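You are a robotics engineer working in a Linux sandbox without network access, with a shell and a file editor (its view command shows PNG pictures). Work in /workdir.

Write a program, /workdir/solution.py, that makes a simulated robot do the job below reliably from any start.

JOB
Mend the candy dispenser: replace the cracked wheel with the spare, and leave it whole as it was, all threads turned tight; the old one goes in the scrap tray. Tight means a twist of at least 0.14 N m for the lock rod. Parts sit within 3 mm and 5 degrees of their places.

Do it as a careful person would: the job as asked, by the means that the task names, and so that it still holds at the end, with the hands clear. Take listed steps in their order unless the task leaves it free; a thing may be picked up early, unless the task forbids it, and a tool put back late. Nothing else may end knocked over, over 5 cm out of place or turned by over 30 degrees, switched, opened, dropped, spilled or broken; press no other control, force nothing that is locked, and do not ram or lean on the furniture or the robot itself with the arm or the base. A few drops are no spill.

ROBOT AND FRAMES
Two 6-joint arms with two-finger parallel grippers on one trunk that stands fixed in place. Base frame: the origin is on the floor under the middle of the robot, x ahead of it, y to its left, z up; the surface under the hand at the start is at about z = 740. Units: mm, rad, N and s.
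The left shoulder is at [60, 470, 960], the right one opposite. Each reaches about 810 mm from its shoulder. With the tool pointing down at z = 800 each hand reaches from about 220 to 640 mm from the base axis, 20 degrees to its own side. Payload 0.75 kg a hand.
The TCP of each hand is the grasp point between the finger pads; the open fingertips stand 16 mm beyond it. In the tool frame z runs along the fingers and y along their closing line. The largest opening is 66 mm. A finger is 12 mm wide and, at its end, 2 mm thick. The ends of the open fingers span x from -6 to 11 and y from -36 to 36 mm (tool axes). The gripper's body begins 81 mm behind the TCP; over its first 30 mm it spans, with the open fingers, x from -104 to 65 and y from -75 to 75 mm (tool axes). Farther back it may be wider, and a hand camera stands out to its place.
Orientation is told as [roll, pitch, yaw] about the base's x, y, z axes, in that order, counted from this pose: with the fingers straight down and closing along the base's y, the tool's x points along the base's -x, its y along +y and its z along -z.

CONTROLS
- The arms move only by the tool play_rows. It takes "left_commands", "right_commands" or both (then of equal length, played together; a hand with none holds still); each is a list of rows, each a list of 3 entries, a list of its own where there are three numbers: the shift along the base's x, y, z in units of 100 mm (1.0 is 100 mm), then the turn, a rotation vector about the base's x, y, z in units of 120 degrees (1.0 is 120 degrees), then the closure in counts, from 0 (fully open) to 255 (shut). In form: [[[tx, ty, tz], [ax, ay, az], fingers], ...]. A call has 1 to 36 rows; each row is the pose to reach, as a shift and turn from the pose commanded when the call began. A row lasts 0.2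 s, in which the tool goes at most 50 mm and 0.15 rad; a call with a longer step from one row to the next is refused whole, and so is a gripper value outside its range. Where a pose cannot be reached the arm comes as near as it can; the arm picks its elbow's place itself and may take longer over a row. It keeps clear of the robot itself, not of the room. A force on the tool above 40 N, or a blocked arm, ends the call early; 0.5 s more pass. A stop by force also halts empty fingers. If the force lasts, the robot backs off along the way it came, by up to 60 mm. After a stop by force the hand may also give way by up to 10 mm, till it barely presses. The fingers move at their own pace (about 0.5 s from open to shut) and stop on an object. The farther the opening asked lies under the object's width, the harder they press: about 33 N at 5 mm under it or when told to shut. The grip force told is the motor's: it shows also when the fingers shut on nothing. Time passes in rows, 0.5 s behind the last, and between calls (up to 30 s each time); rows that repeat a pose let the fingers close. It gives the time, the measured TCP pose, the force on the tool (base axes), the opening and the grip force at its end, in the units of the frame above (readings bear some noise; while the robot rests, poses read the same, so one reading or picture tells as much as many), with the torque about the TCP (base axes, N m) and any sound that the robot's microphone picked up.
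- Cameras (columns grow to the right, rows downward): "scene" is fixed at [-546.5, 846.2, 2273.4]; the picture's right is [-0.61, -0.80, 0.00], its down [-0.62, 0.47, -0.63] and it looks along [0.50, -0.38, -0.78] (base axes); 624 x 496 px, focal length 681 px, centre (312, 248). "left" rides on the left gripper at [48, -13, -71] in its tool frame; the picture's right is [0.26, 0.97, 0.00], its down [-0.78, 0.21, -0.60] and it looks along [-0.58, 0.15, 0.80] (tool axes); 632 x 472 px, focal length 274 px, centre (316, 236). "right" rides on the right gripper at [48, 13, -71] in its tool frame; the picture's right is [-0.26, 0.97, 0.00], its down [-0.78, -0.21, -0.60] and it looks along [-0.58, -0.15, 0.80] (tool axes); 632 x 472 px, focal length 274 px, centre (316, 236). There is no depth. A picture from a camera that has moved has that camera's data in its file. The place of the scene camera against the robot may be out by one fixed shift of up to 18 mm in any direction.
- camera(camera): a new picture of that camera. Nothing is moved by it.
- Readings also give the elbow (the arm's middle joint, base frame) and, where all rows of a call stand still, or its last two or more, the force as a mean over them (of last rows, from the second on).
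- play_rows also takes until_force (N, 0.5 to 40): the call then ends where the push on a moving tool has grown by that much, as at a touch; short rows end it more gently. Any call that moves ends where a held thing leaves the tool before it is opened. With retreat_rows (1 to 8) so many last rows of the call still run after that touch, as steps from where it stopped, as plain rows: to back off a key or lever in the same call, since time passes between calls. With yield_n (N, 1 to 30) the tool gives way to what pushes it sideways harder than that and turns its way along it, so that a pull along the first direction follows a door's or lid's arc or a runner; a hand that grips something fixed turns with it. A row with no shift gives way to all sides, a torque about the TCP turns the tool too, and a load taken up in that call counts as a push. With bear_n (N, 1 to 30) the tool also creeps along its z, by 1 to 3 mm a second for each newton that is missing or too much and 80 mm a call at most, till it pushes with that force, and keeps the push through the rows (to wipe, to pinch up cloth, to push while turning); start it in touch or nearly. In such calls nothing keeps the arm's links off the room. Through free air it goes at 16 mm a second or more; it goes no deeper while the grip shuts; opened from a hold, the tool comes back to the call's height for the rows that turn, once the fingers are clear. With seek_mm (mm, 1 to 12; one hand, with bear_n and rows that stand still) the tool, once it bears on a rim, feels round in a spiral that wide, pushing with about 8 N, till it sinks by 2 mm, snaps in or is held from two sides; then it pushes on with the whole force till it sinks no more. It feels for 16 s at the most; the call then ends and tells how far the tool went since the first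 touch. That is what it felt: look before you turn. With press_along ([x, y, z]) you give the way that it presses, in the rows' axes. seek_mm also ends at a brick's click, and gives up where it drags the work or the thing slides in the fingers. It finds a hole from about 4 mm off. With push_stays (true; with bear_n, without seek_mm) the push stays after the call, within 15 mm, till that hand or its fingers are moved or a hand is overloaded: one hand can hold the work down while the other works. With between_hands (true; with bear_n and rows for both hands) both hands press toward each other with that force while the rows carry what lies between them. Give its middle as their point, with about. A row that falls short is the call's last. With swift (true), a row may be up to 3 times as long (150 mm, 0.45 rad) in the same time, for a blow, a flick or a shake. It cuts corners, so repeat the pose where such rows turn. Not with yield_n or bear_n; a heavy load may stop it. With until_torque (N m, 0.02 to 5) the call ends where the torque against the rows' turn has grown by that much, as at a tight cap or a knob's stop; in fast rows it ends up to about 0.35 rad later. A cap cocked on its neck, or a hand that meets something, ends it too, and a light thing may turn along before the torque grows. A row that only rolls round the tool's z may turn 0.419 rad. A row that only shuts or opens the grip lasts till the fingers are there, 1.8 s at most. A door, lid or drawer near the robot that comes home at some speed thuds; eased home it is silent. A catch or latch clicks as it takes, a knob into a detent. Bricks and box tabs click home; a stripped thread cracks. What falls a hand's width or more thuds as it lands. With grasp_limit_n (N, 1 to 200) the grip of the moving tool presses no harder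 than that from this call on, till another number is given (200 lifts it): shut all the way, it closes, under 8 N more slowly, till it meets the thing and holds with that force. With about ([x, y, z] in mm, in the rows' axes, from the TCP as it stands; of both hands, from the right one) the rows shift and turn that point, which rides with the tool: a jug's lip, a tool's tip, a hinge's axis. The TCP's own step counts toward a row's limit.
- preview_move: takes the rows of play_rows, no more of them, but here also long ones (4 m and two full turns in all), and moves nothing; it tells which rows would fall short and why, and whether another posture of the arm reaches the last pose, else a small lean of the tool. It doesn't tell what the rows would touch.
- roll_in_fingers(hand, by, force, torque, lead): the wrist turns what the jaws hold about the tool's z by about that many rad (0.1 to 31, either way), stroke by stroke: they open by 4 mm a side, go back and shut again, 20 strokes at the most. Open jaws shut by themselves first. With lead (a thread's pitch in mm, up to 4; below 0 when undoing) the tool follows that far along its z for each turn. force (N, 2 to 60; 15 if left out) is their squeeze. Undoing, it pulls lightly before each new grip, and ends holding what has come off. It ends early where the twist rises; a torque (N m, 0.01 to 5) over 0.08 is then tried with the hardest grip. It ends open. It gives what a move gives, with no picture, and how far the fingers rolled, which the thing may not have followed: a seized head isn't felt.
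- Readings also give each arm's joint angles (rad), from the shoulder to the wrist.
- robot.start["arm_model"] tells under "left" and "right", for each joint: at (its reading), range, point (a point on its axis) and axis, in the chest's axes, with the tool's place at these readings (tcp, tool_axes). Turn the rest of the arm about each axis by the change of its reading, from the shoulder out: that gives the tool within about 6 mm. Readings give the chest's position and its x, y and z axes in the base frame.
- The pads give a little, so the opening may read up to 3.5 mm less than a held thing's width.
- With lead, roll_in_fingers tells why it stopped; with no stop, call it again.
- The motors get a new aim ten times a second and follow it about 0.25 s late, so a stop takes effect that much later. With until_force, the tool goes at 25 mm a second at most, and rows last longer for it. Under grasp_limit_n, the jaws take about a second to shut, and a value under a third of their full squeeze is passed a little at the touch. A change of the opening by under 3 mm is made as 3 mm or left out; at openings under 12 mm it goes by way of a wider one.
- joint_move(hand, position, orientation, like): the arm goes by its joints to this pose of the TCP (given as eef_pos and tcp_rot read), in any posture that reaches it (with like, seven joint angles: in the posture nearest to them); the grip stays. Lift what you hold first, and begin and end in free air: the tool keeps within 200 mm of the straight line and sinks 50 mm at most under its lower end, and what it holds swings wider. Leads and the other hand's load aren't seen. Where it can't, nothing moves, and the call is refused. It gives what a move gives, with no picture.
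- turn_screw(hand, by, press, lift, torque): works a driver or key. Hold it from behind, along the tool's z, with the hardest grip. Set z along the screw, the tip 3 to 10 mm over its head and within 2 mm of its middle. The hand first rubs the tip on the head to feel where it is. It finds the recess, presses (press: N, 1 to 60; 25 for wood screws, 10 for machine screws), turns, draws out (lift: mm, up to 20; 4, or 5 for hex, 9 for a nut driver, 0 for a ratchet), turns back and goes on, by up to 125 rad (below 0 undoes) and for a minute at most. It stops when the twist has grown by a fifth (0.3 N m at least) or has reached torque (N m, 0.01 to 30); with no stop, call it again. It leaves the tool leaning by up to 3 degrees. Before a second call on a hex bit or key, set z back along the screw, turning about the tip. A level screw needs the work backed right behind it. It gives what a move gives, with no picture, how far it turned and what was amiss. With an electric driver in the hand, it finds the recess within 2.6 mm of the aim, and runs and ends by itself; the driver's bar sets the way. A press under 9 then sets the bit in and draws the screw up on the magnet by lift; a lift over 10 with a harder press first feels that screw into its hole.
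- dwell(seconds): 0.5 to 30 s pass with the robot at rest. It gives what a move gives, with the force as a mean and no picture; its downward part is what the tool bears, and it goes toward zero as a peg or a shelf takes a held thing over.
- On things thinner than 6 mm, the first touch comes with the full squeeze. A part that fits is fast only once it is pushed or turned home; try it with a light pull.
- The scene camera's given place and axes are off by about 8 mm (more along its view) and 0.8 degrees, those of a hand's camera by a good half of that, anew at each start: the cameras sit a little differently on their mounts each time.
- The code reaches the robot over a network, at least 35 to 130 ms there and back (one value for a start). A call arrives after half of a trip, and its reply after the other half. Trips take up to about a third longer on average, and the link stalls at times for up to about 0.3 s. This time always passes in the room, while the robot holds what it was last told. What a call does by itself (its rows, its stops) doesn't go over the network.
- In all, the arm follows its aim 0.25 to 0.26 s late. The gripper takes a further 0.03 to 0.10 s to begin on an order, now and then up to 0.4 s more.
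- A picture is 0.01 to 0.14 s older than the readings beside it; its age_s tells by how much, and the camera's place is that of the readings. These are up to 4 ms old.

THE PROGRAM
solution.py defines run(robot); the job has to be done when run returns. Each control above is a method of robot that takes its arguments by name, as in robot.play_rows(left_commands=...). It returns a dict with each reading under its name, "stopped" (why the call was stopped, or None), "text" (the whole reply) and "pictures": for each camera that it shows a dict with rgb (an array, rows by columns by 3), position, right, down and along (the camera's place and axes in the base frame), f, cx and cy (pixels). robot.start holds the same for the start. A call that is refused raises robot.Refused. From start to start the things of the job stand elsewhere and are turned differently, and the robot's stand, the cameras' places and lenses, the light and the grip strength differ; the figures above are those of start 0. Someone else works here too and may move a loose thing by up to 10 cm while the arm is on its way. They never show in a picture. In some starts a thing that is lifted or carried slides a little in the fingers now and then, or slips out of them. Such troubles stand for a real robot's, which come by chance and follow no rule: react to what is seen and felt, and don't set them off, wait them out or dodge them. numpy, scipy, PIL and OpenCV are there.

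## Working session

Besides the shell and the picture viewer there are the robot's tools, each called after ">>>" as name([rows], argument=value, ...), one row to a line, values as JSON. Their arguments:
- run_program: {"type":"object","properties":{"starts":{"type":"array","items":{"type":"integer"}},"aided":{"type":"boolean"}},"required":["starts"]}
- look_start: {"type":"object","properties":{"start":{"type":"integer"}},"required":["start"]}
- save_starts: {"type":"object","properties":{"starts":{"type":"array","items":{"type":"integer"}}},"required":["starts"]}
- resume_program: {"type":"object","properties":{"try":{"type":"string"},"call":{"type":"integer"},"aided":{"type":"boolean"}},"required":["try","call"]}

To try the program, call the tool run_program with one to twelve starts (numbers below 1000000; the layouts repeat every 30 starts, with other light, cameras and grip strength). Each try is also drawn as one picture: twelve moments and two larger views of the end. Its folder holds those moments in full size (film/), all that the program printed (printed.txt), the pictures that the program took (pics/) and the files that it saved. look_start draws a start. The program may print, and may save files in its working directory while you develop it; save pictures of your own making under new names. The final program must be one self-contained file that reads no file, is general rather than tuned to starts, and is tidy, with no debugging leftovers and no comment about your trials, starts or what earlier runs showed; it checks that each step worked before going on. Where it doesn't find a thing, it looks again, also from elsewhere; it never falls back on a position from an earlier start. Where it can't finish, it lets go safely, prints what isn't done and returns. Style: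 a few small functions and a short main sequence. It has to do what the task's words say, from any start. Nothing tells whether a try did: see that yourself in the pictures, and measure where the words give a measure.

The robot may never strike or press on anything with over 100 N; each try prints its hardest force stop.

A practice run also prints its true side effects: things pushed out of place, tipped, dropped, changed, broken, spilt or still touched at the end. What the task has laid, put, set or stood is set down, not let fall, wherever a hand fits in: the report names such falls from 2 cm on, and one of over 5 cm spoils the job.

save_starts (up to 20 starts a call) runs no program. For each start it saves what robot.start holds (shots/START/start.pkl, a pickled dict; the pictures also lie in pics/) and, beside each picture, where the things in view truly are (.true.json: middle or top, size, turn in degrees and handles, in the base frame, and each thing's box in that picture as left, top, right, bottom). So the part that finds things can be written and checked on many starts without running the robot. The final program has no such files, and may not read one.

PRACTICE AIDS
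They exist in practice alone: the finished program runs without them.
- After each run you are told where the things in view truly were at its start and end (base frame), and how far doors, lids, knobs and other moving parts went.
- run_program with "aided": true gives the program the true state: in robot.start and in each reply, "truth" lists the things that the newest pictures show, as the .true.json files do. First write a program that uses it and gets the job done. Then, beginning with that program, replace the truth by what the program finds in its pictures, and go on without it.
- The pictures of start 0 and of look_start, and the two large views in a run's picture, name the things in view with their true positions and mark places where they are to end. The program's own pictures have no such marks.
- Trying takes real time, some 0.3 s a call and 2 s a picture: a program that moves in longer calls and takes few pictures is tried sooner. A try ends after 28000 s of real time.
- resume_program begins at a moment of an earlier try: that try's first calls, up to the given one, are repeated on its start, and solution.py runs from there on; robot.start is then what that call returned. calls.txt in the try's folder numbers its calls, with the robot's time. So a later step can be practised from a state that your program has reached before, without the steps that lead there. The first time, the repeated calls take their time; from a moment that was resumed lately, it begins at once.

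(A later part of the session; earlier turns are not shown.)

```bash
cd /workdir; cat src/e_parts.py; cat src/c_shapes.py; cat dev/mk.sh; ls dev
```

```text
# ---------------------------------------------------------------- the things on the table

PADS = pose((3, 0, 11))         # the middle of the fingertips' pads in the tool frame
SLIPS = PADS @ np.array([pose((0, 0, slide), (.04 * x, .04 * y, 0)) for slide, x, y in
                         product(range(0, 15, 3), range(-7, 8), range(-19, 20))]) @ inv(PADS)


@dataclass(eq=False)
class Part:
    name: str
    shapes: tuple               # how it looks on the table and, if otherwise, in the dispenser
    radius: float
    top: float                  # its height when it stands on the table
    seat: float = 0             # the height of its foot in the dispenser
    narrows: tuple = ()         # how far above its seat it may catch on its way there
    hold: tuple = (0, 0, 0)     # where the pads take it
    width: float = 0            # the opening that the fingers read there
    hang: float = 0             # how far the rod hangs under it when it is lifted
    floor: float = 0            # how high its foot stands now
    sighting: tuple = None      # the arm that saw it last, its joints, and the pose from its tool
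    first_seen: tuple = None    # the same from before it was taken out

    @property
    def shape(self):
        return self.shapes[-self.seated]

    @property
    def pose(self):
        return pose_of(self.sighting)

    @property
    def upright(self):
        """Its pose if it stands level at the height where it belongs."""
        return self.over(self.pose @ up(self.shape.middle))

    def over(self, where):
        return pose((*where[:2, 3], TABLE + self.floor)) @ spin(yaw_of(self.pose) if self.sighting else 0)

    @property
    def seated(self):
        return bool(self.floor == self.seat > 0)

    @property
    def hover(self):
        """From its grip, back to where the fingers are clear above it."""
        return up(self.hold[2] - self.top - 25)

    def grips(self, leans):
        turns = spin(np.radians(np.arange(0, 360, 22.5)))[:, None]     # a hub has sixteen flats
        return (turns @ pose(self.hold) @ pitch(-np.array(leans)) @ DOWN @ inv(PADS)).reshape(-1, 4, 4)

    def note(self, arm, where):
        self.sighting = arm, arm.joints, inv(arm.tool) @ where

    def take_as_level(self, arm):
        """Reckon that it hangs straight from a hand's fingers, however it may have slid in them."""
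        pivot = up(self.hold[2])
        self.note(arm, level(arm.tool @ self.sighting[2] @ pivot) @ inv(pivot))


def pose_of(sighting):
    arm, joints, from_tool = sighting
    return arm.true_pose(joints) @ from_tool


def look_for(picture, part, near, span):
    """Search a picture for a thing that stands level; a full view also teaches the arm its errors."""
    shape, arm = part.shape, picture.arm
    for guess in candidates(picture, shape, near, span) if span else [near]:
        turns = list(best_turn(picture, shape, guess) @ spin(shape.twins)) + [guess] * bool(shape.period)
        leeway = (shape.gap, 1.5, .005) if arm.held else (shape.gap, 4, .03)
        share, found = best_fit(picture, shape, turns, *leeway)
        seen = inv(picture.camera) @ found
        needed = DIMLY_SEEN if apart(found, near) < 10 else shape.share
        if share > needed and picture.contrast(seen, shape.outline, shape.gap) > shape.contrast:
            part.note(arm, found)
            if not arm.held and picture.shows(picture.project(moved(seen, shape.outline["at"]))).mean() > .8:
                arm.learn(part.name, part.sighting[2] @ up(shape.middle), TABLE + part.floor + shape.middle)
            return True
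    return False


def look_at_held(arm):
    """Measure how a part sits in the fingers; gives the picture with that part masked."""
    picture, part = arm.picture(), arm.held
    expected, slipped = arm.tool @ part.sighting[2], arm.tool @ SLIPS @ part.sighting[2]
    share, found = fit(picture, part.shape, expected, 3, 3, .05)
    if share < WELL_SEEN:
        likely = slipped[picture.contrast(inv(picture.camera) @ slipped, part.shape.edges, 1.5).argmax()]
        share, found = max((share, found), fit(picture, part.shape, likely, 3, 3, .05), key=itemgetter(0))
    part.note(arm, found if share > FAIRLY_SEEN else expected)
    if part.shapes[0] is not GLOBE:
        picture.hide(moved(inv(picture.camera) @ part.pose, part.shape.outline["at"]))
    return picture


# ---------------------------------------------------------------- the parts' shapes

def wheel_shape(tint):
    pockets = [ring(9.1, height, -tint, 30, side, middle)
               for middle in around(25.5, 0, 120, 240) for height, side in ((7, NEAR), (0, FAR))]
    return Shape(np.r_[ring(39, 0, tint, 72, NEAR), ring(39, 7, tint, 72, FAR)],
                 (ring(12, 22, PLAIN, 40), ring(3.45, 22, -BRIGHT, 20), *pockets),
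                 ((12, 7, 22),), period=2 * pi / 3, twins=(0, pi / 3), contrast=.25)


def disc_shape(tint):
    block = [(-14.6, -39.7), (14.6, -39.7), (14.6, -29.9), (-14.6, -29.9)]
    holes = [ring(12.2, 3, -tint, 30, middle=middle) for middle in around(28, 34.4, 145.6)]
    return Shape(ring(46, 3, tint, 96),
                 (ring(12, 18, PLAIN, 40), polygon(block, 7.6, BLUE, 8, FAR),
                  polygon(block, 3, BLUE, 8, NEAR), *holes),
                 ((12, 3, 18),), 2 * pi, contrast=.4)


OCTAGON = around(16.7, *range(0, 360, 45))
OBLONG = [(-70, -60), (70, -60), (70, 60), (-70, 60)]

KNOB = Shape(np.r_[polygon(OCTAGON, 0, -RED, 6, NEAR), polygon(OCTAGON, 15, -RED, 6, FAR)],
             period=pi / 4)
LID = Shape(np.r_[ring(55, 6, RED, 96, NEAR), ring(55, 8.2, RED, 96, FAR)],
            (ring(19, 28, PLAIN, 40, NEAR), ring(19, 14, PLAIN, 40, NEAR)))
GLASS_RIM = np.r_[ring(63.2, 41.4, GLASS, 96, NEAR, rounding=52), ring(51.7, 84, GLASS, 96, FAR)]
GLASS_INSIDE = ring(60.2, 41.4, GLASS, 96, NEAR, rounding=52), ring(47.8, 84, -GLASS, 96, NEAR)
GLOBE = Shape(np.r_[GLASS_RIM, ring(48.3, 0, -GLASS, 96)],
              (*GLASS_INSIDE, ring(51.3, 0, -GLASS, 48, FAR)), contrast=.15, share=FAIRLY_SEEN)
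SEATED_GLOBE = Shape(GLASS_RIM, GLASS_INSIDE)
BASE = Shape(ring(52.7, 101.3, RED, 96), (ring(57.7, 103.4, PLAIN, 36), ring(41, 92, -RED, 72)))
TRAY = Shape(np.r_[polygon(OBLONG, 0, YELLOW, 16, NEAR), polygon(OBLONG, 26, YELLOW, 16, FAR)],
             period=pi, twins=(0, pi / 2), gap=22, contrast=.75)


#!/bin/bash
cd /workdir; cat src/[a-z]_*.py > solution.py; [ "$1" = final ] || cat dev/wrap.py >> solution.py; python3 -m py_compile solution.py && wc -l solution.py
__pycache__
absent.py
arm.py
cal.pkl
creep.py
dry.py
dry2.py
e1.py
e2.py
e3.py
e4.py
ed.py
eng.py
ex.py
exp_knob.py
exp_tilt.py
fing.pkl
fing.py
gl.py
held.py
kin.py
kn.py
lg.sh
lib0.py
lib1.py
m.png
m2.png
m_left.png
m_right.png
mk.sh
mont.py
off.py
sc0.png
sc12.png
sc18.png
sc24.png
sc6.png
show.py
sol.py
st.py
stand.py
stand2.py
stats.py
sum.sh
t.py
t1.py
t10.py
t11.py
t12.py
t13.py
t14.py
t15.py
t16.py
t17.py
t18.py
t19.py
t2.py
t20.py
t21.py
t22.py
t23.py
t24.py
t25.py
t3.py
t4.py
t5.py
t6.py
t7.py
t8.py
t9.py
tab.py
tilts.py
tt.sh
v0.py
wrap.py
zoom.py
```

```bash
cd /workdir; cat src/b_vision.py
```

```text
# ---------------------------------------------------------------- seeing

EDGE = np.dtype([("at", float, 3), ("along", float, 3), ("tint", float, 3),
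                 ("side", float), ("rounding", float)])
NEAR, FAR = 1, -1
WELL_SEEN, FAIRLY_SEEN, DIMLY_SEEN = .68, .6, .53      # the share of its edges that a thing shows

# How the colour on the inner side of an edge tends to differ from that on its outer side.
PLAIN, BRIGHT, WHITE, GREY, GLASS = np.array([[0, 0, 0], [0, 1, 0], [0, 0, 1], [1, -2, 1], [-2, 0, 0]])
RED, BROWN, YELLOW, BLUE = np.array([[1, -1, 0], [.7, -1.4, 0], [1, 0, -1], [-1, 0, 1]])


def ring(radius, height, tint, count, side=0, middle=(0, 0), rounding=0):
    """Points on a level circle; with a side, only its near or far half shows as an edge."""
    angle = np.arange(count) * 2 * pi / count
    edges = np.zeros(count, EDGE)
    edges["at"] = radius * np.c_[np.cos(angle), np.sin(angle), 0 * angle] + (*middle, height)
    edges["along"] = np.c_[-np.sin(angle), np.cos(angle), 0 * angle]
    edges["tint"], edges["side"], edges["rounding"] = tint, side, rounding
    return edges


def line(start, end, tint, count, side=0):
    span = np.subtract(end, start)
    edges = np.zeros(count, EDGE)
    edges["at"] = start + np.outer(np.linspace(.12, .88, count), span)
    edges["along"], edges["tint"], edges["side"] = span / norm(span), tint, side
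    return edges


def polygon(corners, height, tint, count, side=0):
    corners = [(*corner, height) for corner in corners]
    return np.concatenate([line(start, end, tint, count, side)
                           for start, end in zip(corners, corners[1:] + corners[:1])])


def around(radius, *degrees):
    return [(radius * np.cos(angle), radius * np.sin(angle)) for angle in np.radians(degrees)]


def outward(edges):
    return np.cross(edges["along"], (0, 0, 1))


def sample(image, pixels):
    rows = np.clip(pixels, -9, 9999).reshape(-1, pixels.shape[-2], 2).astype(np.float32)
    values = np.concatenate([cv2.remap(image, rows[first:first + 30000], None, cv2.INTER_LINEAR)
                             for first in range(0, len(rows), 30000)])
    return values.reshape(pixels.shape[:-1] + image.shape[2:])


class Picture:
    """A picture, with a mask of where it is clear of the fingers and of what they hold."""

    def __init__(self, data, arm=None):
        self.rgb = cv2.GaussianBlur(np.float32(data["rgb"]), (0, 0), .8)
        self.focal, self.centre = data["f"], np.array([data["cx"], data["cy"]]) - .5
        axes = np.transpose([data["right"], data["down"], data["along"]])
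        self.given = pose(data["position"], turn_of(axes))
        self.clear = np.zeros(self.rgb.shape[:2], np.float32)
        self.clear[4:-4, 4:-4] = 1
        self.arm, self.joints = arm, arm.joints if arm else None

    @property
    def camera(self):
        return self.arm.true_pose(self.joints) @ self.arm.mount if self.arm else self.given

    def project(self, points):
        return points[..., :2] / np.maximum(points[..., 2:], 1) * self.focal + self.centre

    def shows(self, pixels):
        return sample(self.clear, pixels) > .5

    def hide(self, points):
        hull = cv2.convexHull(self.project(points).clip(-5000, 5000).astype(np.int32))
        cv2.fillConvexPoly(self.clear, hull, 0)
        cv2.polylines(self.clear, [hull], True, 0, 7)

    def contrast(self, seen, edges, gap):
        """From -1 to 1 for each pose: whether the colours differ across the edges as they should."""
        inner, outer = (self.project(moved(seen, edges["at"] + shift * outward(edges)))
                        for shift in (-gap, gap))
        change = ((sample(self.rgb, inner) - sample(self.rgb, outer)) * edges["tint"]).sum(-1)
        shown = self.shows(inner) & self.shows(outer)
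        return (np.tanh(change / 25) * shown).sum(-1) / np.maximum(shown.sum(-1), .6 * len(edges))

    def edges_near(self, pixels, normals, tint, reach):
        """How far along each normal the likeliest edge lies, and how much it counts."""
        steps = np.arange(-reach - .5, reach + .6, .5)
        probes = pixels[:, None] + steps[:, None] * normals[:, None]
        change = (sample(self.rgb, probes + .8 * normals[:, None])
                  - sample(self.rgb, probes - .8 * normals[:, None]))
        any_change = norm(change, axis=-1) * np.where(tint.any(1), .15, .6)[:, None]
        strength = np.maximum((change * tint[:, None]).sum(-1), any_change)
        before, here, after = strength[:, :-2], strength[:, 1:-1], strength[:, 2:]
        score = here * (here >= before) * (here > after) * np.exp(-.5 * (steps[1:-1] / reach) ** 2)
        best = np.arange(len(pixels)), score.argmax(1)
        fraction = (before - after)[best] / np.minimum((before - 2 * here + after)[best], -1e-6)
        return (steps[1:-1][best[1]] + .25 * np.clip(fraction, -1, 1),
                np.minimum(here[best] / 15, 1) * (score[best] > 3))


@dataclass
class Shape:
    """A thing's edges about the middle of its foot; the outline is what it is searched by."""
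    outline: np.ndarray
    details: tuple = ()
    solids: tuple = ()          # upright cylinders (radius, foot, top) that hide edges
    period: float = 0           # the turn after which it looks the same; 0 if it is round
    twins: tuple = (0,)         # the turns by which it is easily mistaken
    gap: float = 4              # how far in and out of the outline the search compares colours
    contrast: float = .55       # what it has to find there at the least
    share: float = WELL_SEEN    # and how many of its edges

    @property
    def edges(self):
        return np.concatenate([self.outline, *self.details])

    @property
    def middle(self):
        return self.outline["at"][:, 2].mean()

    def nudge(self, change):
        """A shift and a turn about the outline's middle, as a pose."""
        return pose(change[..., :3] + (0, 0, self.middle), change[..., 3:]) @ up(-self.middle)

    def in_sight(self, eye):
        """The edges that show from a point; on a rounded wall, where the view grazes it."""
        edges = self.edges
        out, rounding = outward(edges), edges["rounding"][:, None]
        core = edges["at"] - rounding * out
        across, above = ((eye - core) * out).sum(1, keepdims=True), (eye - core)[:, 2:]
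        graze = np.arctan2(above, across) - np.arccos(
            np.minimum(rounding / np.hypot(across, above), 1))
        edges["at"] = core + rounding * (np.cos(graze) * out + np.sin(graze) * (0, 0, 1))
        keep = (edges["side"] * across[:, 0] >= 0) & (np.abs(graze * rounding)[:, 0] < 20)
        at, ray = edges["at"], eye - edges["at"]
        for radius, foot, top in self.solids:
            enter, leave = np.sort([(foot - at[:, 2]) / ray[:, 2], (top - at[:, 2]) / ray[:, 2]], 0)
            nearest = -(at * ray)[:, :2].sum(1) / ((ray * ray)[:, :2].sum(1) + 1e-9)
            passes = at + np.clip(nearest, np.maximum(enter, 0), leave)[:, None] * ray
            keep &= (leave < .003) | (norm(passes[:, :2], axis=1) > radius + 1)
        return edges[keep]


def fit_from(picture, shape, guess, spread, change, reaches):
    """Draw a shape onto the picture's edges; gives the share of them that it meets, and its pose."""
    start = inv(picture.camera) @ guess
    for reach in reaches:
        seen = start @ shape.nudge(change)
        edges = shape.in_sight(inv(seen)[:3, 3])
        edges = edges[picture.shows(picture.project(moved(seen, edges["at"])))]
        if len(edges) < .2 * len(shape.edges):
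            return 0.0, guess
        pixels = picture.project(moved(seen, edges["at"]))
        tangents = picture.project(moved(seen, edges["at"] + .05 * edges["along"])) - pixels
        normals = tangents[:, ::-1] * (1, -1) / (norm(tangents, axis=1)[:, None] + 1e-12)
        offsets, weights = picture.edges_near(pixels, normals, edges["tint"], reach)
        shifted = picture.project(moved(start @ shape.nudge(change + 1e-4 * np.eye(6)), edges["at"]))
        slopes = ((shifted - pixels) * normals).sum(-1) / 1e-4
        step = np.zeros(6)
        for _ in range(5):
            trusted = slopes * weights / ((reach / 2) ** 2 + 4 * (offsets - step @ slopes) ** 2)
            step = np.linalg.solve(trusted @ slopes.T + np.diag(spread ** -2),
                                   trusted @ offsets - change / spread ** 2)
        change += step
    share = np.mean((np.abs(offsets - step @ slopes) < 1) & (weights > 0))
    return share, guess @ shape.nudge(change)


def fit(picture, shape, guess, shift, lift, tilt, reaches=(10, 7, 5, 3, 2, 2)):
    """The best of several fits that start round a guess, which may be off by about so much."""
    spread = np.array([shift, shift, lift, tilt, tilt, .2 if shape.period else 1e-4])
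    best = 0.0, guess
    for change in np.r_[np.zeros((1, 6)), np.random.default_rng(0).normal(0, .6, (15, 6))] * spread:
        best = max(best, fit_from(picture, shape, guess, spread, change, reaches), key=itemgetter(0))
        if best[0] > .88:
            break
    return best


def best_fit(picture, shape, guesses, *leeway):
    return max((fit(picture, shape, guess, *leeway) for guess in guesses), key=itemgetter(0))


def candidates(picture, shape, near, span):
    """The likeliest poses of a shape within a span of a pose, at the same height."""
    steps = np.arange(-span, span + 1, 5)
    grid = pose(np.stack(np.meshgrid(steps, steps, 0), -1)[:, :, 0]) @ near
    seen, score = inv(picture.camera) @ grid, np.zeros(grid.shape[:2])
    in_view = picture.shows(picture.project(moved(seen, shape.outline["at"][::24]))).any(-1)
    if in_view.any():
        score[in_view] = picture.contrast(seen[in_view], shape.outline[::5], shape.gap)
    score = ndimage.gaussian_filter(score, shape.gap / 6)
    peaks = (score == ndimage.maximum_filter(score, 7)) & (score > .15)
    return grid[peaks][np.argsort(-score[peaks])[:3]]


def best_turn(picture, shape, guess):
    turned = guess @ spin(np.linspace(-.5, .5, 61) * shape.period)
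    return turned[picture.contrast(inv(picture.camera) @ turned, shape.edges, shape.gap / 2).argmax()]


def bare_table(picture, points):
    """Where a picture has, with a margin, the hue that most of these points on the table show."""
    rgb = cv2.blur(picture.rgb, (5, 5)) + 1
    hue = np.log(rgb[..., ::2] / rgb[..., 1:2])
    pixels = picture.project(moved(inv(picture.camera), points))
    usual = np.median(sample(hue, pixels)[picture.shows(pixels)], 0)
    bare = (rgb[..., 1] > 60) & (norm((hue - usual) / (.06, .08), axis=-1) < 1)
    other = ndimage.binary_opening(picture.clear > bare, iterations=2)
    return picture.clear * (ndimage.distance_transform_edt(~other) > 6)


def finger_edges(width):
    corners = np.array([[[15.6, 16.9, -18.3], [8.2, 2.1, 17.3]], [[7.1, 0, 17.1], [-2.1, 0, 17.1]],
                        [[-.2, -.4, 20.6], [-22.6, 5.7, -42.6]]]) + (0, width / 2, 0)
    return np.concatenate([line(*(ends * (1, side, 1))[::side], -BRIGHT, count)
                           for side in (1, -1) for ends, count in zip(corners, (25, 10, 25))])


def finger_hulls(width):
    hull = np.array([[-2, 0, 17.5], [8.5, 0, 17.5], [8.5, 2.5, 17.5], [19, 25, -36], [20, 5, -36],
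                     [24.5, 28, -44], [27, 29, -55], [24, 7, -66], [-28, 25, -66], [-28, 7.5, -60]])
    return [(hull + (0, width / 2, 0)) * (1, side, 1) for side in (1, -1)]
```

```bash
cd /workdir; cat dev/wrap.py; cat dev/lg.sh; ls runs | tail -14; dev/lg.sh 044_start31 280 345 | cut -c1-220
```

```text
# ==== DEBUG WRAPPER (development only) ====
import pickle as _pk, time as _tm, traceback as _tb, functools as _ft, sys as _sys
np.set_printoptions(precision=1, suppress=True, linewidth=200)
_S = dict(n=0, clock=0, depth=0, pic=-1, truth={}, quiet=0)
_L = open('log.txt', 'w')
def _say(*a): print(f"{_S['n']:3d} {_S['clock']:6.1f}", ' ' * _S['depth'], *a, file=_L, flush=True)
def _f(W): return f'{W[:3,3]}{np.degrees(W[:2,2])}y{np.degrees(yaw_of(W if W[2,2]>0 else W@DOWN)):.1f}'
def _r(x):
    if isinstance(x, np.ndarray): return _f(x) if x.shape == (4, 4) else f'<{len(x)}>' if x.size > 8 else str(x)
    if isinstance(x, (tuple, list, set)): return '(' + ' '.join(_r(v) for v in x) + ')' if len(x) < 5 else f'<{len(x)}>'
    if isinstance(x, float): return f'{x:.2f}'
    if isinstance(x, Shape): return next((k for k, v in globals().items() if v is x), ('DISC_' if x.period > 6 else 'WHEEL_') + next(k for k in 'RED BROWN WHITE GREY BRIGHT GLASS YELLOW PLAIN'.split() if (globals()[k] == x.outline['tint'][0]).all() or k == 'PLAIN'))
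    if isinstance(x, (Bench, Picture)): return ''
    return getattr(x, 'name', getattr(x, '__name__', str(x)))
class _Robot:
    def __init__(s, r): s.r = r; s.start = r.start; s.Refused = r.Refused
    def __getattr__(s, k):
        if k.startswith('__'): raise AttributeError(k)
        def call(**kw):
            rep = getattr(s.r, k)(**kw); _S['n'] += 1; _S['clock'] = rep.get('clock', _S['clock']); _S['rep'] = rep
            if rep.get('stopped'): _say('STOPPED', rep['stopped'])
            for key in rep:
                if 'sound' in key or 'hear' in key: _say('SOUND', rep[key])
            for t in rep.get('truth', []) or []:
                if 'centre' in t:
                    v = np.r_[t['centre'], t['yaw'], t['tilt']]; o = _S['truth'].get(t['name'])
                    if o is None or np.abs(o - v).max() > .5: _say('TRUE', t['name'], v)
                    _S['truth'][t['name']] = v
            return rep
        return call
def _trace(owner, name, after=None, head=True):
    g = globals() if owner is None else None
    fn = g.get(name) if g else getattr(owner, name, None)
    if fn is None: return
    @_ft.wraps(fn)
    def w(*a, **k):
        if head: _say(name, *[_r(x) for x in a], k or ''); _S['depth'] += 1
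        try: out = fn(*a, **k)
        except Trouble as e:
            if not hasattr(e, 'said'): e.said = 1; _say('TROUBLE', e)
            raise
        finally: _S['depth'] -= head
        if after: after(out, *a, **k)
        elif out is not None: _say(name, '->', _r(out))
        return out
    if g: g[name] = w
    else: setattr(owner, name, w)
def _pic(p, arm):
    _S['pic'] += 1; p.n = _S['pic']
    cv2.imwrite(f'p{p.n:03d}.png', p.raw[..., ::-1])
    _pk.dump(dict(camera=p.camera, tool=arm.tool, mount=arm.mount, width=arm.width, f=p.focal, c=p.centre, arm=arm.name, joints=arm.joints, error=arm.error, truth=dict(_S['truth'])), open(f'p{p.n:03d}.pk', 'wb'))
    _say(f'PIC {p.n}', arm.name, _f(arm.tool), 'err', np.degrees(arm.error[1:6]), f'{arm.error[6]:.1f}')
def _fit(out, p, sh, g, *a, **k):
    _pk.dump((getattr(p, 'n', -1), _r(sh), inv(p.camera) @ g, inv(p.camera) @ out[1], out[0], a), open('fits.pk', 'ab'))
    if out[0] > .45 or a[0] < 4: _say(' fit', _r(sh), _r(out), 'd', (out[1] - g)[:3, 3], 'c%.2f' % p.contrast(inv(p.camera) @ out[1], sh.outline, sh.gap))
_trace(Picture, '__init__', lambda o, p, d, *a: setattr(p, 'raw', d['rgb']), False)
_trace(Arm, 'picture', _pic, False)
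_trace(None, 'fit', _fit, False)
_trace(Arm, 'follow', lambda o, a, path, touching=False: _say('go', len(path), _f(a.tool), 'miss', (a.tool - path[-1])[:3, 3], 'F%.0f' % norm(_S['rep'][a.name + '_ft_force'])), False)
_trace(Arm, 'jaws', lambda o, a, w, **k: _say('jaws', w, a.width, _f(a.tool), 'F%.0f' % norm(_S['rep'][a.name + '_ft_force'])), False)
_trace(Arm, 'twist', lambda o, a, ang, *b, **k: _say(f'twist {ang:.2f} at {a.joints[5]:.3f} mz {a.torque} w {a.width}', _f(a.tool)), False)
for _n in 'survey locate glance'.split(): _trace(Bench, _n)
for _n in 'plan pick set_down set_aside fetch scrap put_back knob_rise take_off_lid tighten_rod recover line_up enter sits_home snug turn_over stand_up'.split(): _trace(None, _n)
_run = run
def run(robot):
    t = _tm.process_time()
    try: _run(_Robot(robot))
    except Exception: _say(_tb.format_exc()); print(_tb.format_exc().splitlines()[-1])
    _say('END cpu', _tm.process_time() - t)
_survey = Bench.survey
def _limited(self, sought):
    if self.surveys >= 3: raise RuntimeError('too many surveys (dev limit)')
    return _survey(self, sought)
Bench.survey = _limited
#!/bin/bash
# lg.sh run from to [exclude-regex]
awk -v a=$2 -v b=$3 '$1+0>=a && $1+0<=b' /workdir/runs/$1/log.txt | grep -Ev "${4:-^$}" | sed 's/candy dispenser //; s/  */ /g; s/\[ /[/g' | cut -c1-150
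043_start29
043_start3
044_start31
044_start32
044_start35
044_start36
044_start38
044_start39
044_start41
044_start43
044_start44
044_start46
044_start54
044_start59
280 595.9 PIC 56 left [467.9 155.6 924.4][0.1 0.1]y-37.7 err [0.1 -0.5 -3.4 -1. 0.7] 0.4
280 595.9 fit DISC_BRIGHT (0.85 [487.1 140. 834.4][0.2 0.1]y-79.8) d [0.1 -0.1 0.4] c1.00
280 595.9 fit DISC_BRIGHT (0.85 [487.1 140. 834.4][0.2 0.1]y-79.8) d [0.1 -0.1 0.4] c1.00
280 595.9 fetch left globe <1> 
280 595.9 plan left globe <1> 
280 595.9 plan -> ([22. 45.3 89.5][0. -0.]y-22.5 [487.1 140.1 834. ][0. 0.]y-0.4)
280 595.9 locate left globe 
281 601.0 go 16 [318. 425.4 901.4][0.2 -0.2]y-9.7 miss [0.9 0.1 -0.6] F6
282 601.0 PIC 57 left [318. 425.4 901.4][0.2 -0.2]y-9.7 err [0.1 -0.5 -3.4 -1. 0.7] 0.4
282 601.0 fit GLOBE (0.80 [340.6 419.2 741.1][-0.2 -0.2]y-0.8) d [-0.8 -1.5 1.1] c0.54
282 601.0 plan left globe <1> 
282 601.0 plan -> ([22. 45.3 89.5][0. -0.]y-22.5 [487.1 140.1 834. ][0. 0.]y-0.4)
282 601.0 pick left globe [22. 45.3 89.5][0. -0.]y-22.5 
283 605.0 go 10 [362. 463.8 861.4][0.3 0.2]y-23.1 miss [0.4 -0.3 1. ] F6
284 605.0 PIC 58 left [362. 463.8 861.4][0.3 0.2]y-23.1 err [-0.1 -0.3 -3.4 -0.9 0.6] -0.7
284 605.0 fit GLOBE (0.83 [339.4 419.7 739.9][0.1 0.2]y-0.7) d [0.1 0.4 -0.1] c0.56
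285 606.6 jaws 23.2 23.1 [362. 463.6 861.3][0.4 0.1]y-23.1 F1
286 609.3 go 7 [363.3 465.1 830.4][0.4 0.1]y-23.1 miss [1.1 0.1 1.2] F5
287 610.7 TRUE globe [336. 429. 782. -78. 0.]
287 610.7 jaws 0 2.1 [363.3 465. 830.1][0.5 0.1]y-23.1 F4
287 610.7 fetch -> [487.1 140.1 834. ][0. 0.]y-0.4
287 610.7 line_up left [487.1 140.1 834. ][0. 0.]y-0.4 
288 617.6 TRUE globe [491. 153. 895. -78. 1.]
288 617.6 go 26 [511.3 185.2 949.3][0.5 0.3]y-22.8 miss [1.4 -0.5 -3.1] F6
289 617.6 PIC 59 left [511.3 185.2 949.3][0.5 0.3]y-22.8 err [-0.1 -0.3 -3.4 -0.9 0.6] -0.7
289 617.6 fit GLOBE (0.74 [489.6 143.3 853.3][-0.2 -0.9]y-0.4) d [2.1 3.1 -5.7] c0.11
289 617.6 fit DISC_BRIGHT (0.91 [485.8 141.2 834.2][0.1 0. ]y-79.7) d [-0.6 0.6 0.2] c0.99
289 617.6 enter left [485.8 141.2 834. ][0. 0.]y-0.3 10 
290 619.6 TRUE globe [488. 152. 901. -78. 1.]
290 619.6 go 3 [508.2 185.2 954.1][-0.1 -0.1]y-22.8 miss [0.4 0.5 -3.1] F7
291 619.6 PIC 60 left [508.2 185.2 954.1][-0.1 -0.1]y-22.8 err [-0.1 -0.3 -3.4 -0.9 0.6] -0.7
291 619.6 fit GLOBE (0.70 [485.1 142.9 858.4][0.6 -0.9]y-0.3) d [-0.5 0.3 -0.2] c0.11
292 621.8 TRUE globe [489. 150. 891. -78. 0.]
292 621.8 go 4 [508.3 184.3 944.1][0.5 -1.3]y-22.8 miss [0.4 -0.6 0.8] F23
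293 624.0 TRUE globe [489. 152. 879. -78. 1.]
293 624.0 go 5 [508.6 185.4 932.4][0.7 -1.2]y-23.1 miss [0.7 0.5 2.2] F5
294 625.9 TRUE globe [489. 150. 876. -78. 0.]
294 625.9 go 4 [509.2 184.2 928.9][1. -1.2]y-23.1 miss [1.3 -0.8 3.7] F20
295 627.3 jaws 23.2 23.1 [510.6 183.4 931.4][1.1 -1.4]y-23.1 F8
296 629.5 go 5 [512.9 182.3 968.8][1.9 -1.8]y-23.3 miss [3. -1.8 6.9] F7
296 629.5 locate left globe 
297 632.5 go 8 [467.9 155.6 999.9][0.5 -0.2]y-37.6 miss [1.9 -0.8 3.9] F22
298 634.0 jaws 66.0 65.9 [468.7 155.5 999.8][0.7 -0.2]y-38.0 F2
299 634.0 PIC 61 left [468.7 155.5 999.8][0.7 -0.2]y-38.0 err [-0.1 -0.3 -3.4 -0.9 0.6] -0.7
299 634.0 fit DISC_BRIGHT (0.91 [485.9 141.3 833.8][0.2 0. ]y-79.8) d [0.2 0.1 -0.2] c0.97
299 634.0 fit DISC_BRIGHT (0.91 [485.9 141.3 833.8][0.2 0. ]y-79.8) d [0.2 0.1 -0.2] c0.97
299 634.0 fit SEATED_GLOBE (0.89 [486.5 140.4 834. ][0.1 0.1]y-0.6) d [0.5 -0.9 -0. ] c0.49
299 634.0 fit SEATED_GLOBE (0.89 [486.5 140.4 834. ][0.1 0.1]y-0.6) d [0.5 -0.9 -0. ] c0.49
299 634.0 sits_home globe 
299 634.0 sits_home -> True
299 634.0 put_back lid 
299 634.0 locate left dispenser 
300 637.5 go 8 [468.7 155.5 953.4][0.1 -0.3]y-37.5 miss [2.5 -1.1 1.4] F6
301 637.5 PIC 62 left [468.7 155.5 953.4][0.1 -0.3]y-37.5 err [-0.1 -0.2 -3.4 -1. 0.6] -0.4
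301 637.5 fit DISC_BRIGHT (0.88 [485.9 140.7 833.7][0.3 0.1]y-79.7) d [-0.1 -0.6 -0.3] c0.94
301 637.5 fit DISC_BRIGHT (0.88 [485.9 140.7 833.7][0.3 0.1]y-79.7) d [-0.1 -0.6 -0.3] c0.94
301 637.5 fetch left lid <1> 
301 637.5 plan left lid <1> 
301 637.5 plan -> ([-0.3 0.3 34.4][12. -12.]y-45.0 [486.1 140.9 912. ][0. 0.]y-0.8)
301 637.5 locate left lid 
302 643.4 go 21 [442.9 555.6 911.5][0.5 0.2]y12.5 miss [2. 0.2 1.5] F6
303 643.4 PIC 63 left [442.9 555.6 911.5][0.5 0.2]y12.5 err [-0.1 -0.2 -3.4 -1. 0.3] -0.6
303 643.4 fit LID (0.88 [463.1 560.7 741. ][-0.2 -0.4]y58.9) d [-2.1 -0.1 1. ] c0.86
303 643.4 plan left lid <1> 
303 643.4 plan -> ([-0.3 0.3 34.4][12. -12.]y-45.0 [486.1 140.9 912. ][0. 0.]y-0.8)
303 643.4 pick left lid [-0.3 0.3 34.4][12. -12.]y-45.0 
304 646.8 go 8 [434.2 549.6 874.2][16.9 4.4]y13.7 miss [1.4 -2.7 1.6] F6
305 646.8 PIC 64 left [434.2 549.6 874.2][16.9 4.4]y13.7 err [-0.2 -0.2 -3.4 -1. 0.3] -0.5
305 646.8 fit LID (0.88 [464. 560.9 740. ][-0.1 -0.4]y58.9) d [1.2 0.4 0. ] c0.92
306 648.4 jaws 56.7 56.9 [434.1 549.3 873.7][16.9 4.4]y14.9 F5
307 650.8 go 6 [457. 556.4 810.4][16.9 4.5]y14.7 miss [3.7 -1.4 2.6] F9
308 653.4 go 7 [466.9 560.8 777. ][17. 4.6]y14.8 miss [3.6 0.3 2.6] F9
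309 655.3 go 3 [462.3 559.6 792.4][17.5 4.5]y14.8 miss [3.2 0.3 3.7] F11
310 657.5 go 5 [467.5 561.3 777.4][17.3 4.4]y15.0 miss [4.1 0.8 3.1] F7
311 659.3 go 3 [461.7 559.8 792.8][17.2 4.5]y15.0 miss [2.6 0.5 4.1] F12
312 661.5 go 5 [466.1 560.9 777.1][17.8 4.9]y14.9 miss [2.7 0.4 2.7] F9
313 663.3 go 3 [461.1 560. 790.5][16.8 4.6]y14.8 miss [2. 0.7 1.8] F13
314 665.5 go 5 [465.1 561.6 775.2][16.8 4.7]y14.9 miss [1.8 1.1 0.9] F9
315 667.5 go 3 [461. 559. 790.][17.2 4.4]y15.6 miss [1.9 -0.3 1.3] F12
316 669.5 go 4 [465.3 561.8 775.4][16.9 4.8]y15.3 miss [1.9 1.3 1. ] F10
317 670.9 TRUE lid [457. 571. 754. -19. 0.]
317 670.9 TRUE lock rod [457. 571. 790. -23. 0.]
317 670.9 jaws 0 37.0 [466.5 562.6 775.8][16.9 4.9]y15.7 F1
318 672.9 TRUE lid [460. 571. 771. -19. 0.]
318 672.9 TRUE lock rod [459. 571. 790. -23. 0.]
318 672.9 go 4 [469. 562.2 792.2][16.9 4.6]y15.5 miss [2.5 -0.4 0.4] F9
319 675.1 TRUE lid [457. 572. 790. -19. 0.]
319 675.1 TRUE lock rod [457. 572. 790. -23. 2.]
319 675.1 go 5 [466. 563.4 812.2][16.8 4.4]y15.3 miss [-0.5 0.9 -0.6] F11
320 677.3 TRUE lid [460. 571. 812. -19. 0.]
320 677.3 TRUE lock rod [458. 571. 793. -23. 0.]
320 677.3 go 5 [468.6 562.4 833.4][16.7 4.3]y15.3 miss [2.1 -0.2 -0.4] F10
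321 679.4 TRUE lid [459. 571. 832. -19. 0.]
321 679.4 TRUE lock rod [458. 571. 813. -23. 0.]
321 679.4 go 5 [468.3 562. 853.8][16.8 4.5]y15.7 miss [1.7 -0.5 -1. ] F10
321 679.4 fetch -> [486.1 140.9 912. ][0. 0.]y-0.8
321 679.4 line_up left [486.1 140.9 912. ][0. 0.]y-0.8 
321 679.4 glance left dispenser 
322 685.8 TRUE lid [563. 331. 1018. -74. 18.]
322 685.8 TRUE lock rod [558. 335. 1000. -78. 18.]
322 685.8 go 25 [571.8 313.9 1038.3][-0.3 -0.1]y-38.1 miss [4.5 -1.1 -1.7] F21
323 685.8 PIC 65 left [571.8 313.9 1038.3][-0.3 -0.1]y-38.1 err [-0.2 -0.2 -3.4 -1. -0.8] -0.5
323 685.8 fit LID (0.76 [561.6 321.7 1005.4][13.6 -10.5]y7.4) d [1.7 0.2 0.2] c0.61
323 685.8 fit DISC_BRIGHT (0.74 [488.5 141. 833.8][0.1 -0. ]y-78.6) d [2.3 -0.4 -0.2] c0.93
323 685.8 fit DISC_BRIGHT (0.74 [488.5 141. 833.8][0.1 -0. ]y-78.6) d [2.3 -0.4 -0.2] c0.93
324 690.8 TRUE lid [488. 153. 949. -80. 0.]
324 690.8 TRUE lock rod [488. 154. 931. -83. 0.]
324 690.8 go 15 [488.2 140.5 971.1][12. -12.2]y-44.7 miss [0.4 0.7 -0.1] F5
325 690.8 PIC 66 left [488.2 140.5 971.1][12. -12.2]y-44.7 err [-0.2 -0.2 -3.4 -1. -0.8] -0.5
325 690.8 fit LID (0.80 [486.6 142. 935.8][0.1 0. ]y-0.6) d [0. -0. -0.1] c0.64
325 690.8 enter left [486.2 141.3 912. ][0. 0.]y0.2 6 
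326 693.0 TRUE lid [488. 153. 949. -79. 0.]
326 693.0 TRUE lock rod [488. 154. 930. -82. 0.]
326 693.0 go 3 [488.4 140.7 970.6][12. -12.2]y-44.0 miss [0.6 0.9 -0.7] F19
327 693.0 PIC 67 left [488.4 140.7 970.6][12. -12.2]y-44.0 err [-0.2 -0.2 -3.4 -1. -0.8] -0.5
327 693.0 fit LID (0.76 [486.6 142.1 935.3][0.3 0.2]y0.1) d [0. 0. 0.] c0.65
328 695.2 TRUE lid [488. 153. 936. -79. 0.]
328 695.2 TRUE lock rod [488. 154. 917. -82. 0.]
328 695.2 go 4 [488.4 140.6 957.9][12.1 -12.1]y-43.8 miss [0.7 0.8 0.6] F5
329 697.0 TRUE lid [486. 155. 951. -79. 0.]
329 697.0 TRUE lock rod [485. 155. 932. -82. 0.]
329 697.0 go 3 [486. 142.4 972.2][12.2 -12.4]y-43.9 miss [1.4 -0.6 0.6] F8
330 699.0 TRUE lid [488. 153. 935. -79. 0.]
330 699.0 TRUE lock rod [488. 154. 916. -82. 0.]
330 699.0 go 4 [488.6 140.7 956.6][12. -12.2]y-43.8 miss [0.8 0.9 -0.7] F4
331 701.1 TRUE lid [485. 155. 950. -79. 0.]
331 701.1 TRUE lock rod [485. 155. 931. -82. 0.]
331 701.1 go 4 [485.8 142.2 971.9][12. -12.4]y-43.8 miss [1.2 -0.8 0.2] F8
332 703.1 TRUE lid [489. 153. 936. -79. 0.]
332 703.1 TRUE lock rod [488. 154. 918. -82. 0.]
332 703.1 go 4 [489. 140.7 958.1][12.3 -12.4]y-43.8 miss [1.2 0.8 0.7] F4
333 704.9 TRUE lid [485. 155. 952. -79. 0.]
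333 704.9 TRUE lock rod [485. 155. 933. -82. 0.]
333 704.9 go 3 [485.3 142.8 973.4][12.4 -12.8]y-43.8 miss [0.8 -0.2 1.8] F8
334 707.1 TRUE lid [488. 155. 935. -79. 1.]
334 707.1 TRUE lock rod [487. 155. 916. -82. 1.]
334 707.1 go 5 [488.1 142. 956.5][12.2 -11.9]y-44.0 miss [0.4 2.1 -0.8] F3
335 709.2 TRUE lid [485. 156. 950. -79. 0.]
335 709.2 TRUE lock rod [485. 156. 931. -82. 0.]
335 709.2 go 4 [485.5 143.3 971.4][12.2 -12. ]y-44.0 miss [0.9 0.3 -0.2] F9
336 711.2 TRUE lid [487. 154. 934. -79. 1.]
336 711.2 TRUE lock rod [486. 155. 915. -82. 1.]
336 711.2 go 4 [487.4 141.1 955.3][11.8 -11.6]y-44.1 miss [-0.4 1.3 -2. ] F7
337 713.0 TRUE globe [488. 152. 876. -78. 0.]
337 713.0 TRUE lid [488. 152. 927. -79. 1.]
337 713.0 TRUE lock rod [488. 153. 914. -82. 1.]
337 713.0 go 4 [488.2 139.6 948.5][12.2 -11.8]y-44.0 miss [0.4 -0.2 1.2] F6
338 714.6 TRUE lid [488. 152. 926. -79. 0.]
338 714.6 TRUE lock rod [489. 153. 914. -82. 2.]
338 714.6 go 3 [488.5 138.9 947.8][12.4 -12. ]y-43.9 miss [0.7 -1. 4.5] F6
339 716.0 jaws 56.7 56.9 [488.4 139.7 947.6][12.2 -12. ]y-43.8 F8
340 719.0 go 9 [469.2 163.2 1051.6][12.7 -12.5]y-43.4 miss [2.4 2. 6.7] F9
340 719.0 locate left lid 
341 722.5 go 10 [467.1 155.7 1029.5][0. -0.]y-37.6 miss [0.8 -1. -0.5] F25
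342 723.9 jaws 66.0 65.9 [468.2 155.4 1034.4][0.5 -0.4]y-37.5 F12
343 723.9 PIC 68 left [468.2 155.4 1034.4][0.5 -0.4]y-37.5 err [-0.2 -0.2 -3.4 -1. -0.8] -0.5
343 723.9 fit LID (0.95 [486.7 141.8 912. ][-0.1 0.1]y0.3) d [0.5 0.5 0. ] c1.00
343 723.9 sits_home lid 
343 723.9 knob_rise 
343 723.9 locate left lid 
344 723.9 PIC 69 left [468. 155.5 1034.5][0.5 -0.4]y-37.5 err [-0.2 -0. -3.4 -1. -0.8] -0.5
344 723.9 fit LID (0.95 [486.4 141.9 912.1][-0.1 0. ]y0.3) d [0. -0. 0.1] c1.00
345 727.4 go 8 [488.3 141. 999.5][0.3 -0. ]y-38.0 miss [1.8 -0.8 2.5] F29
```

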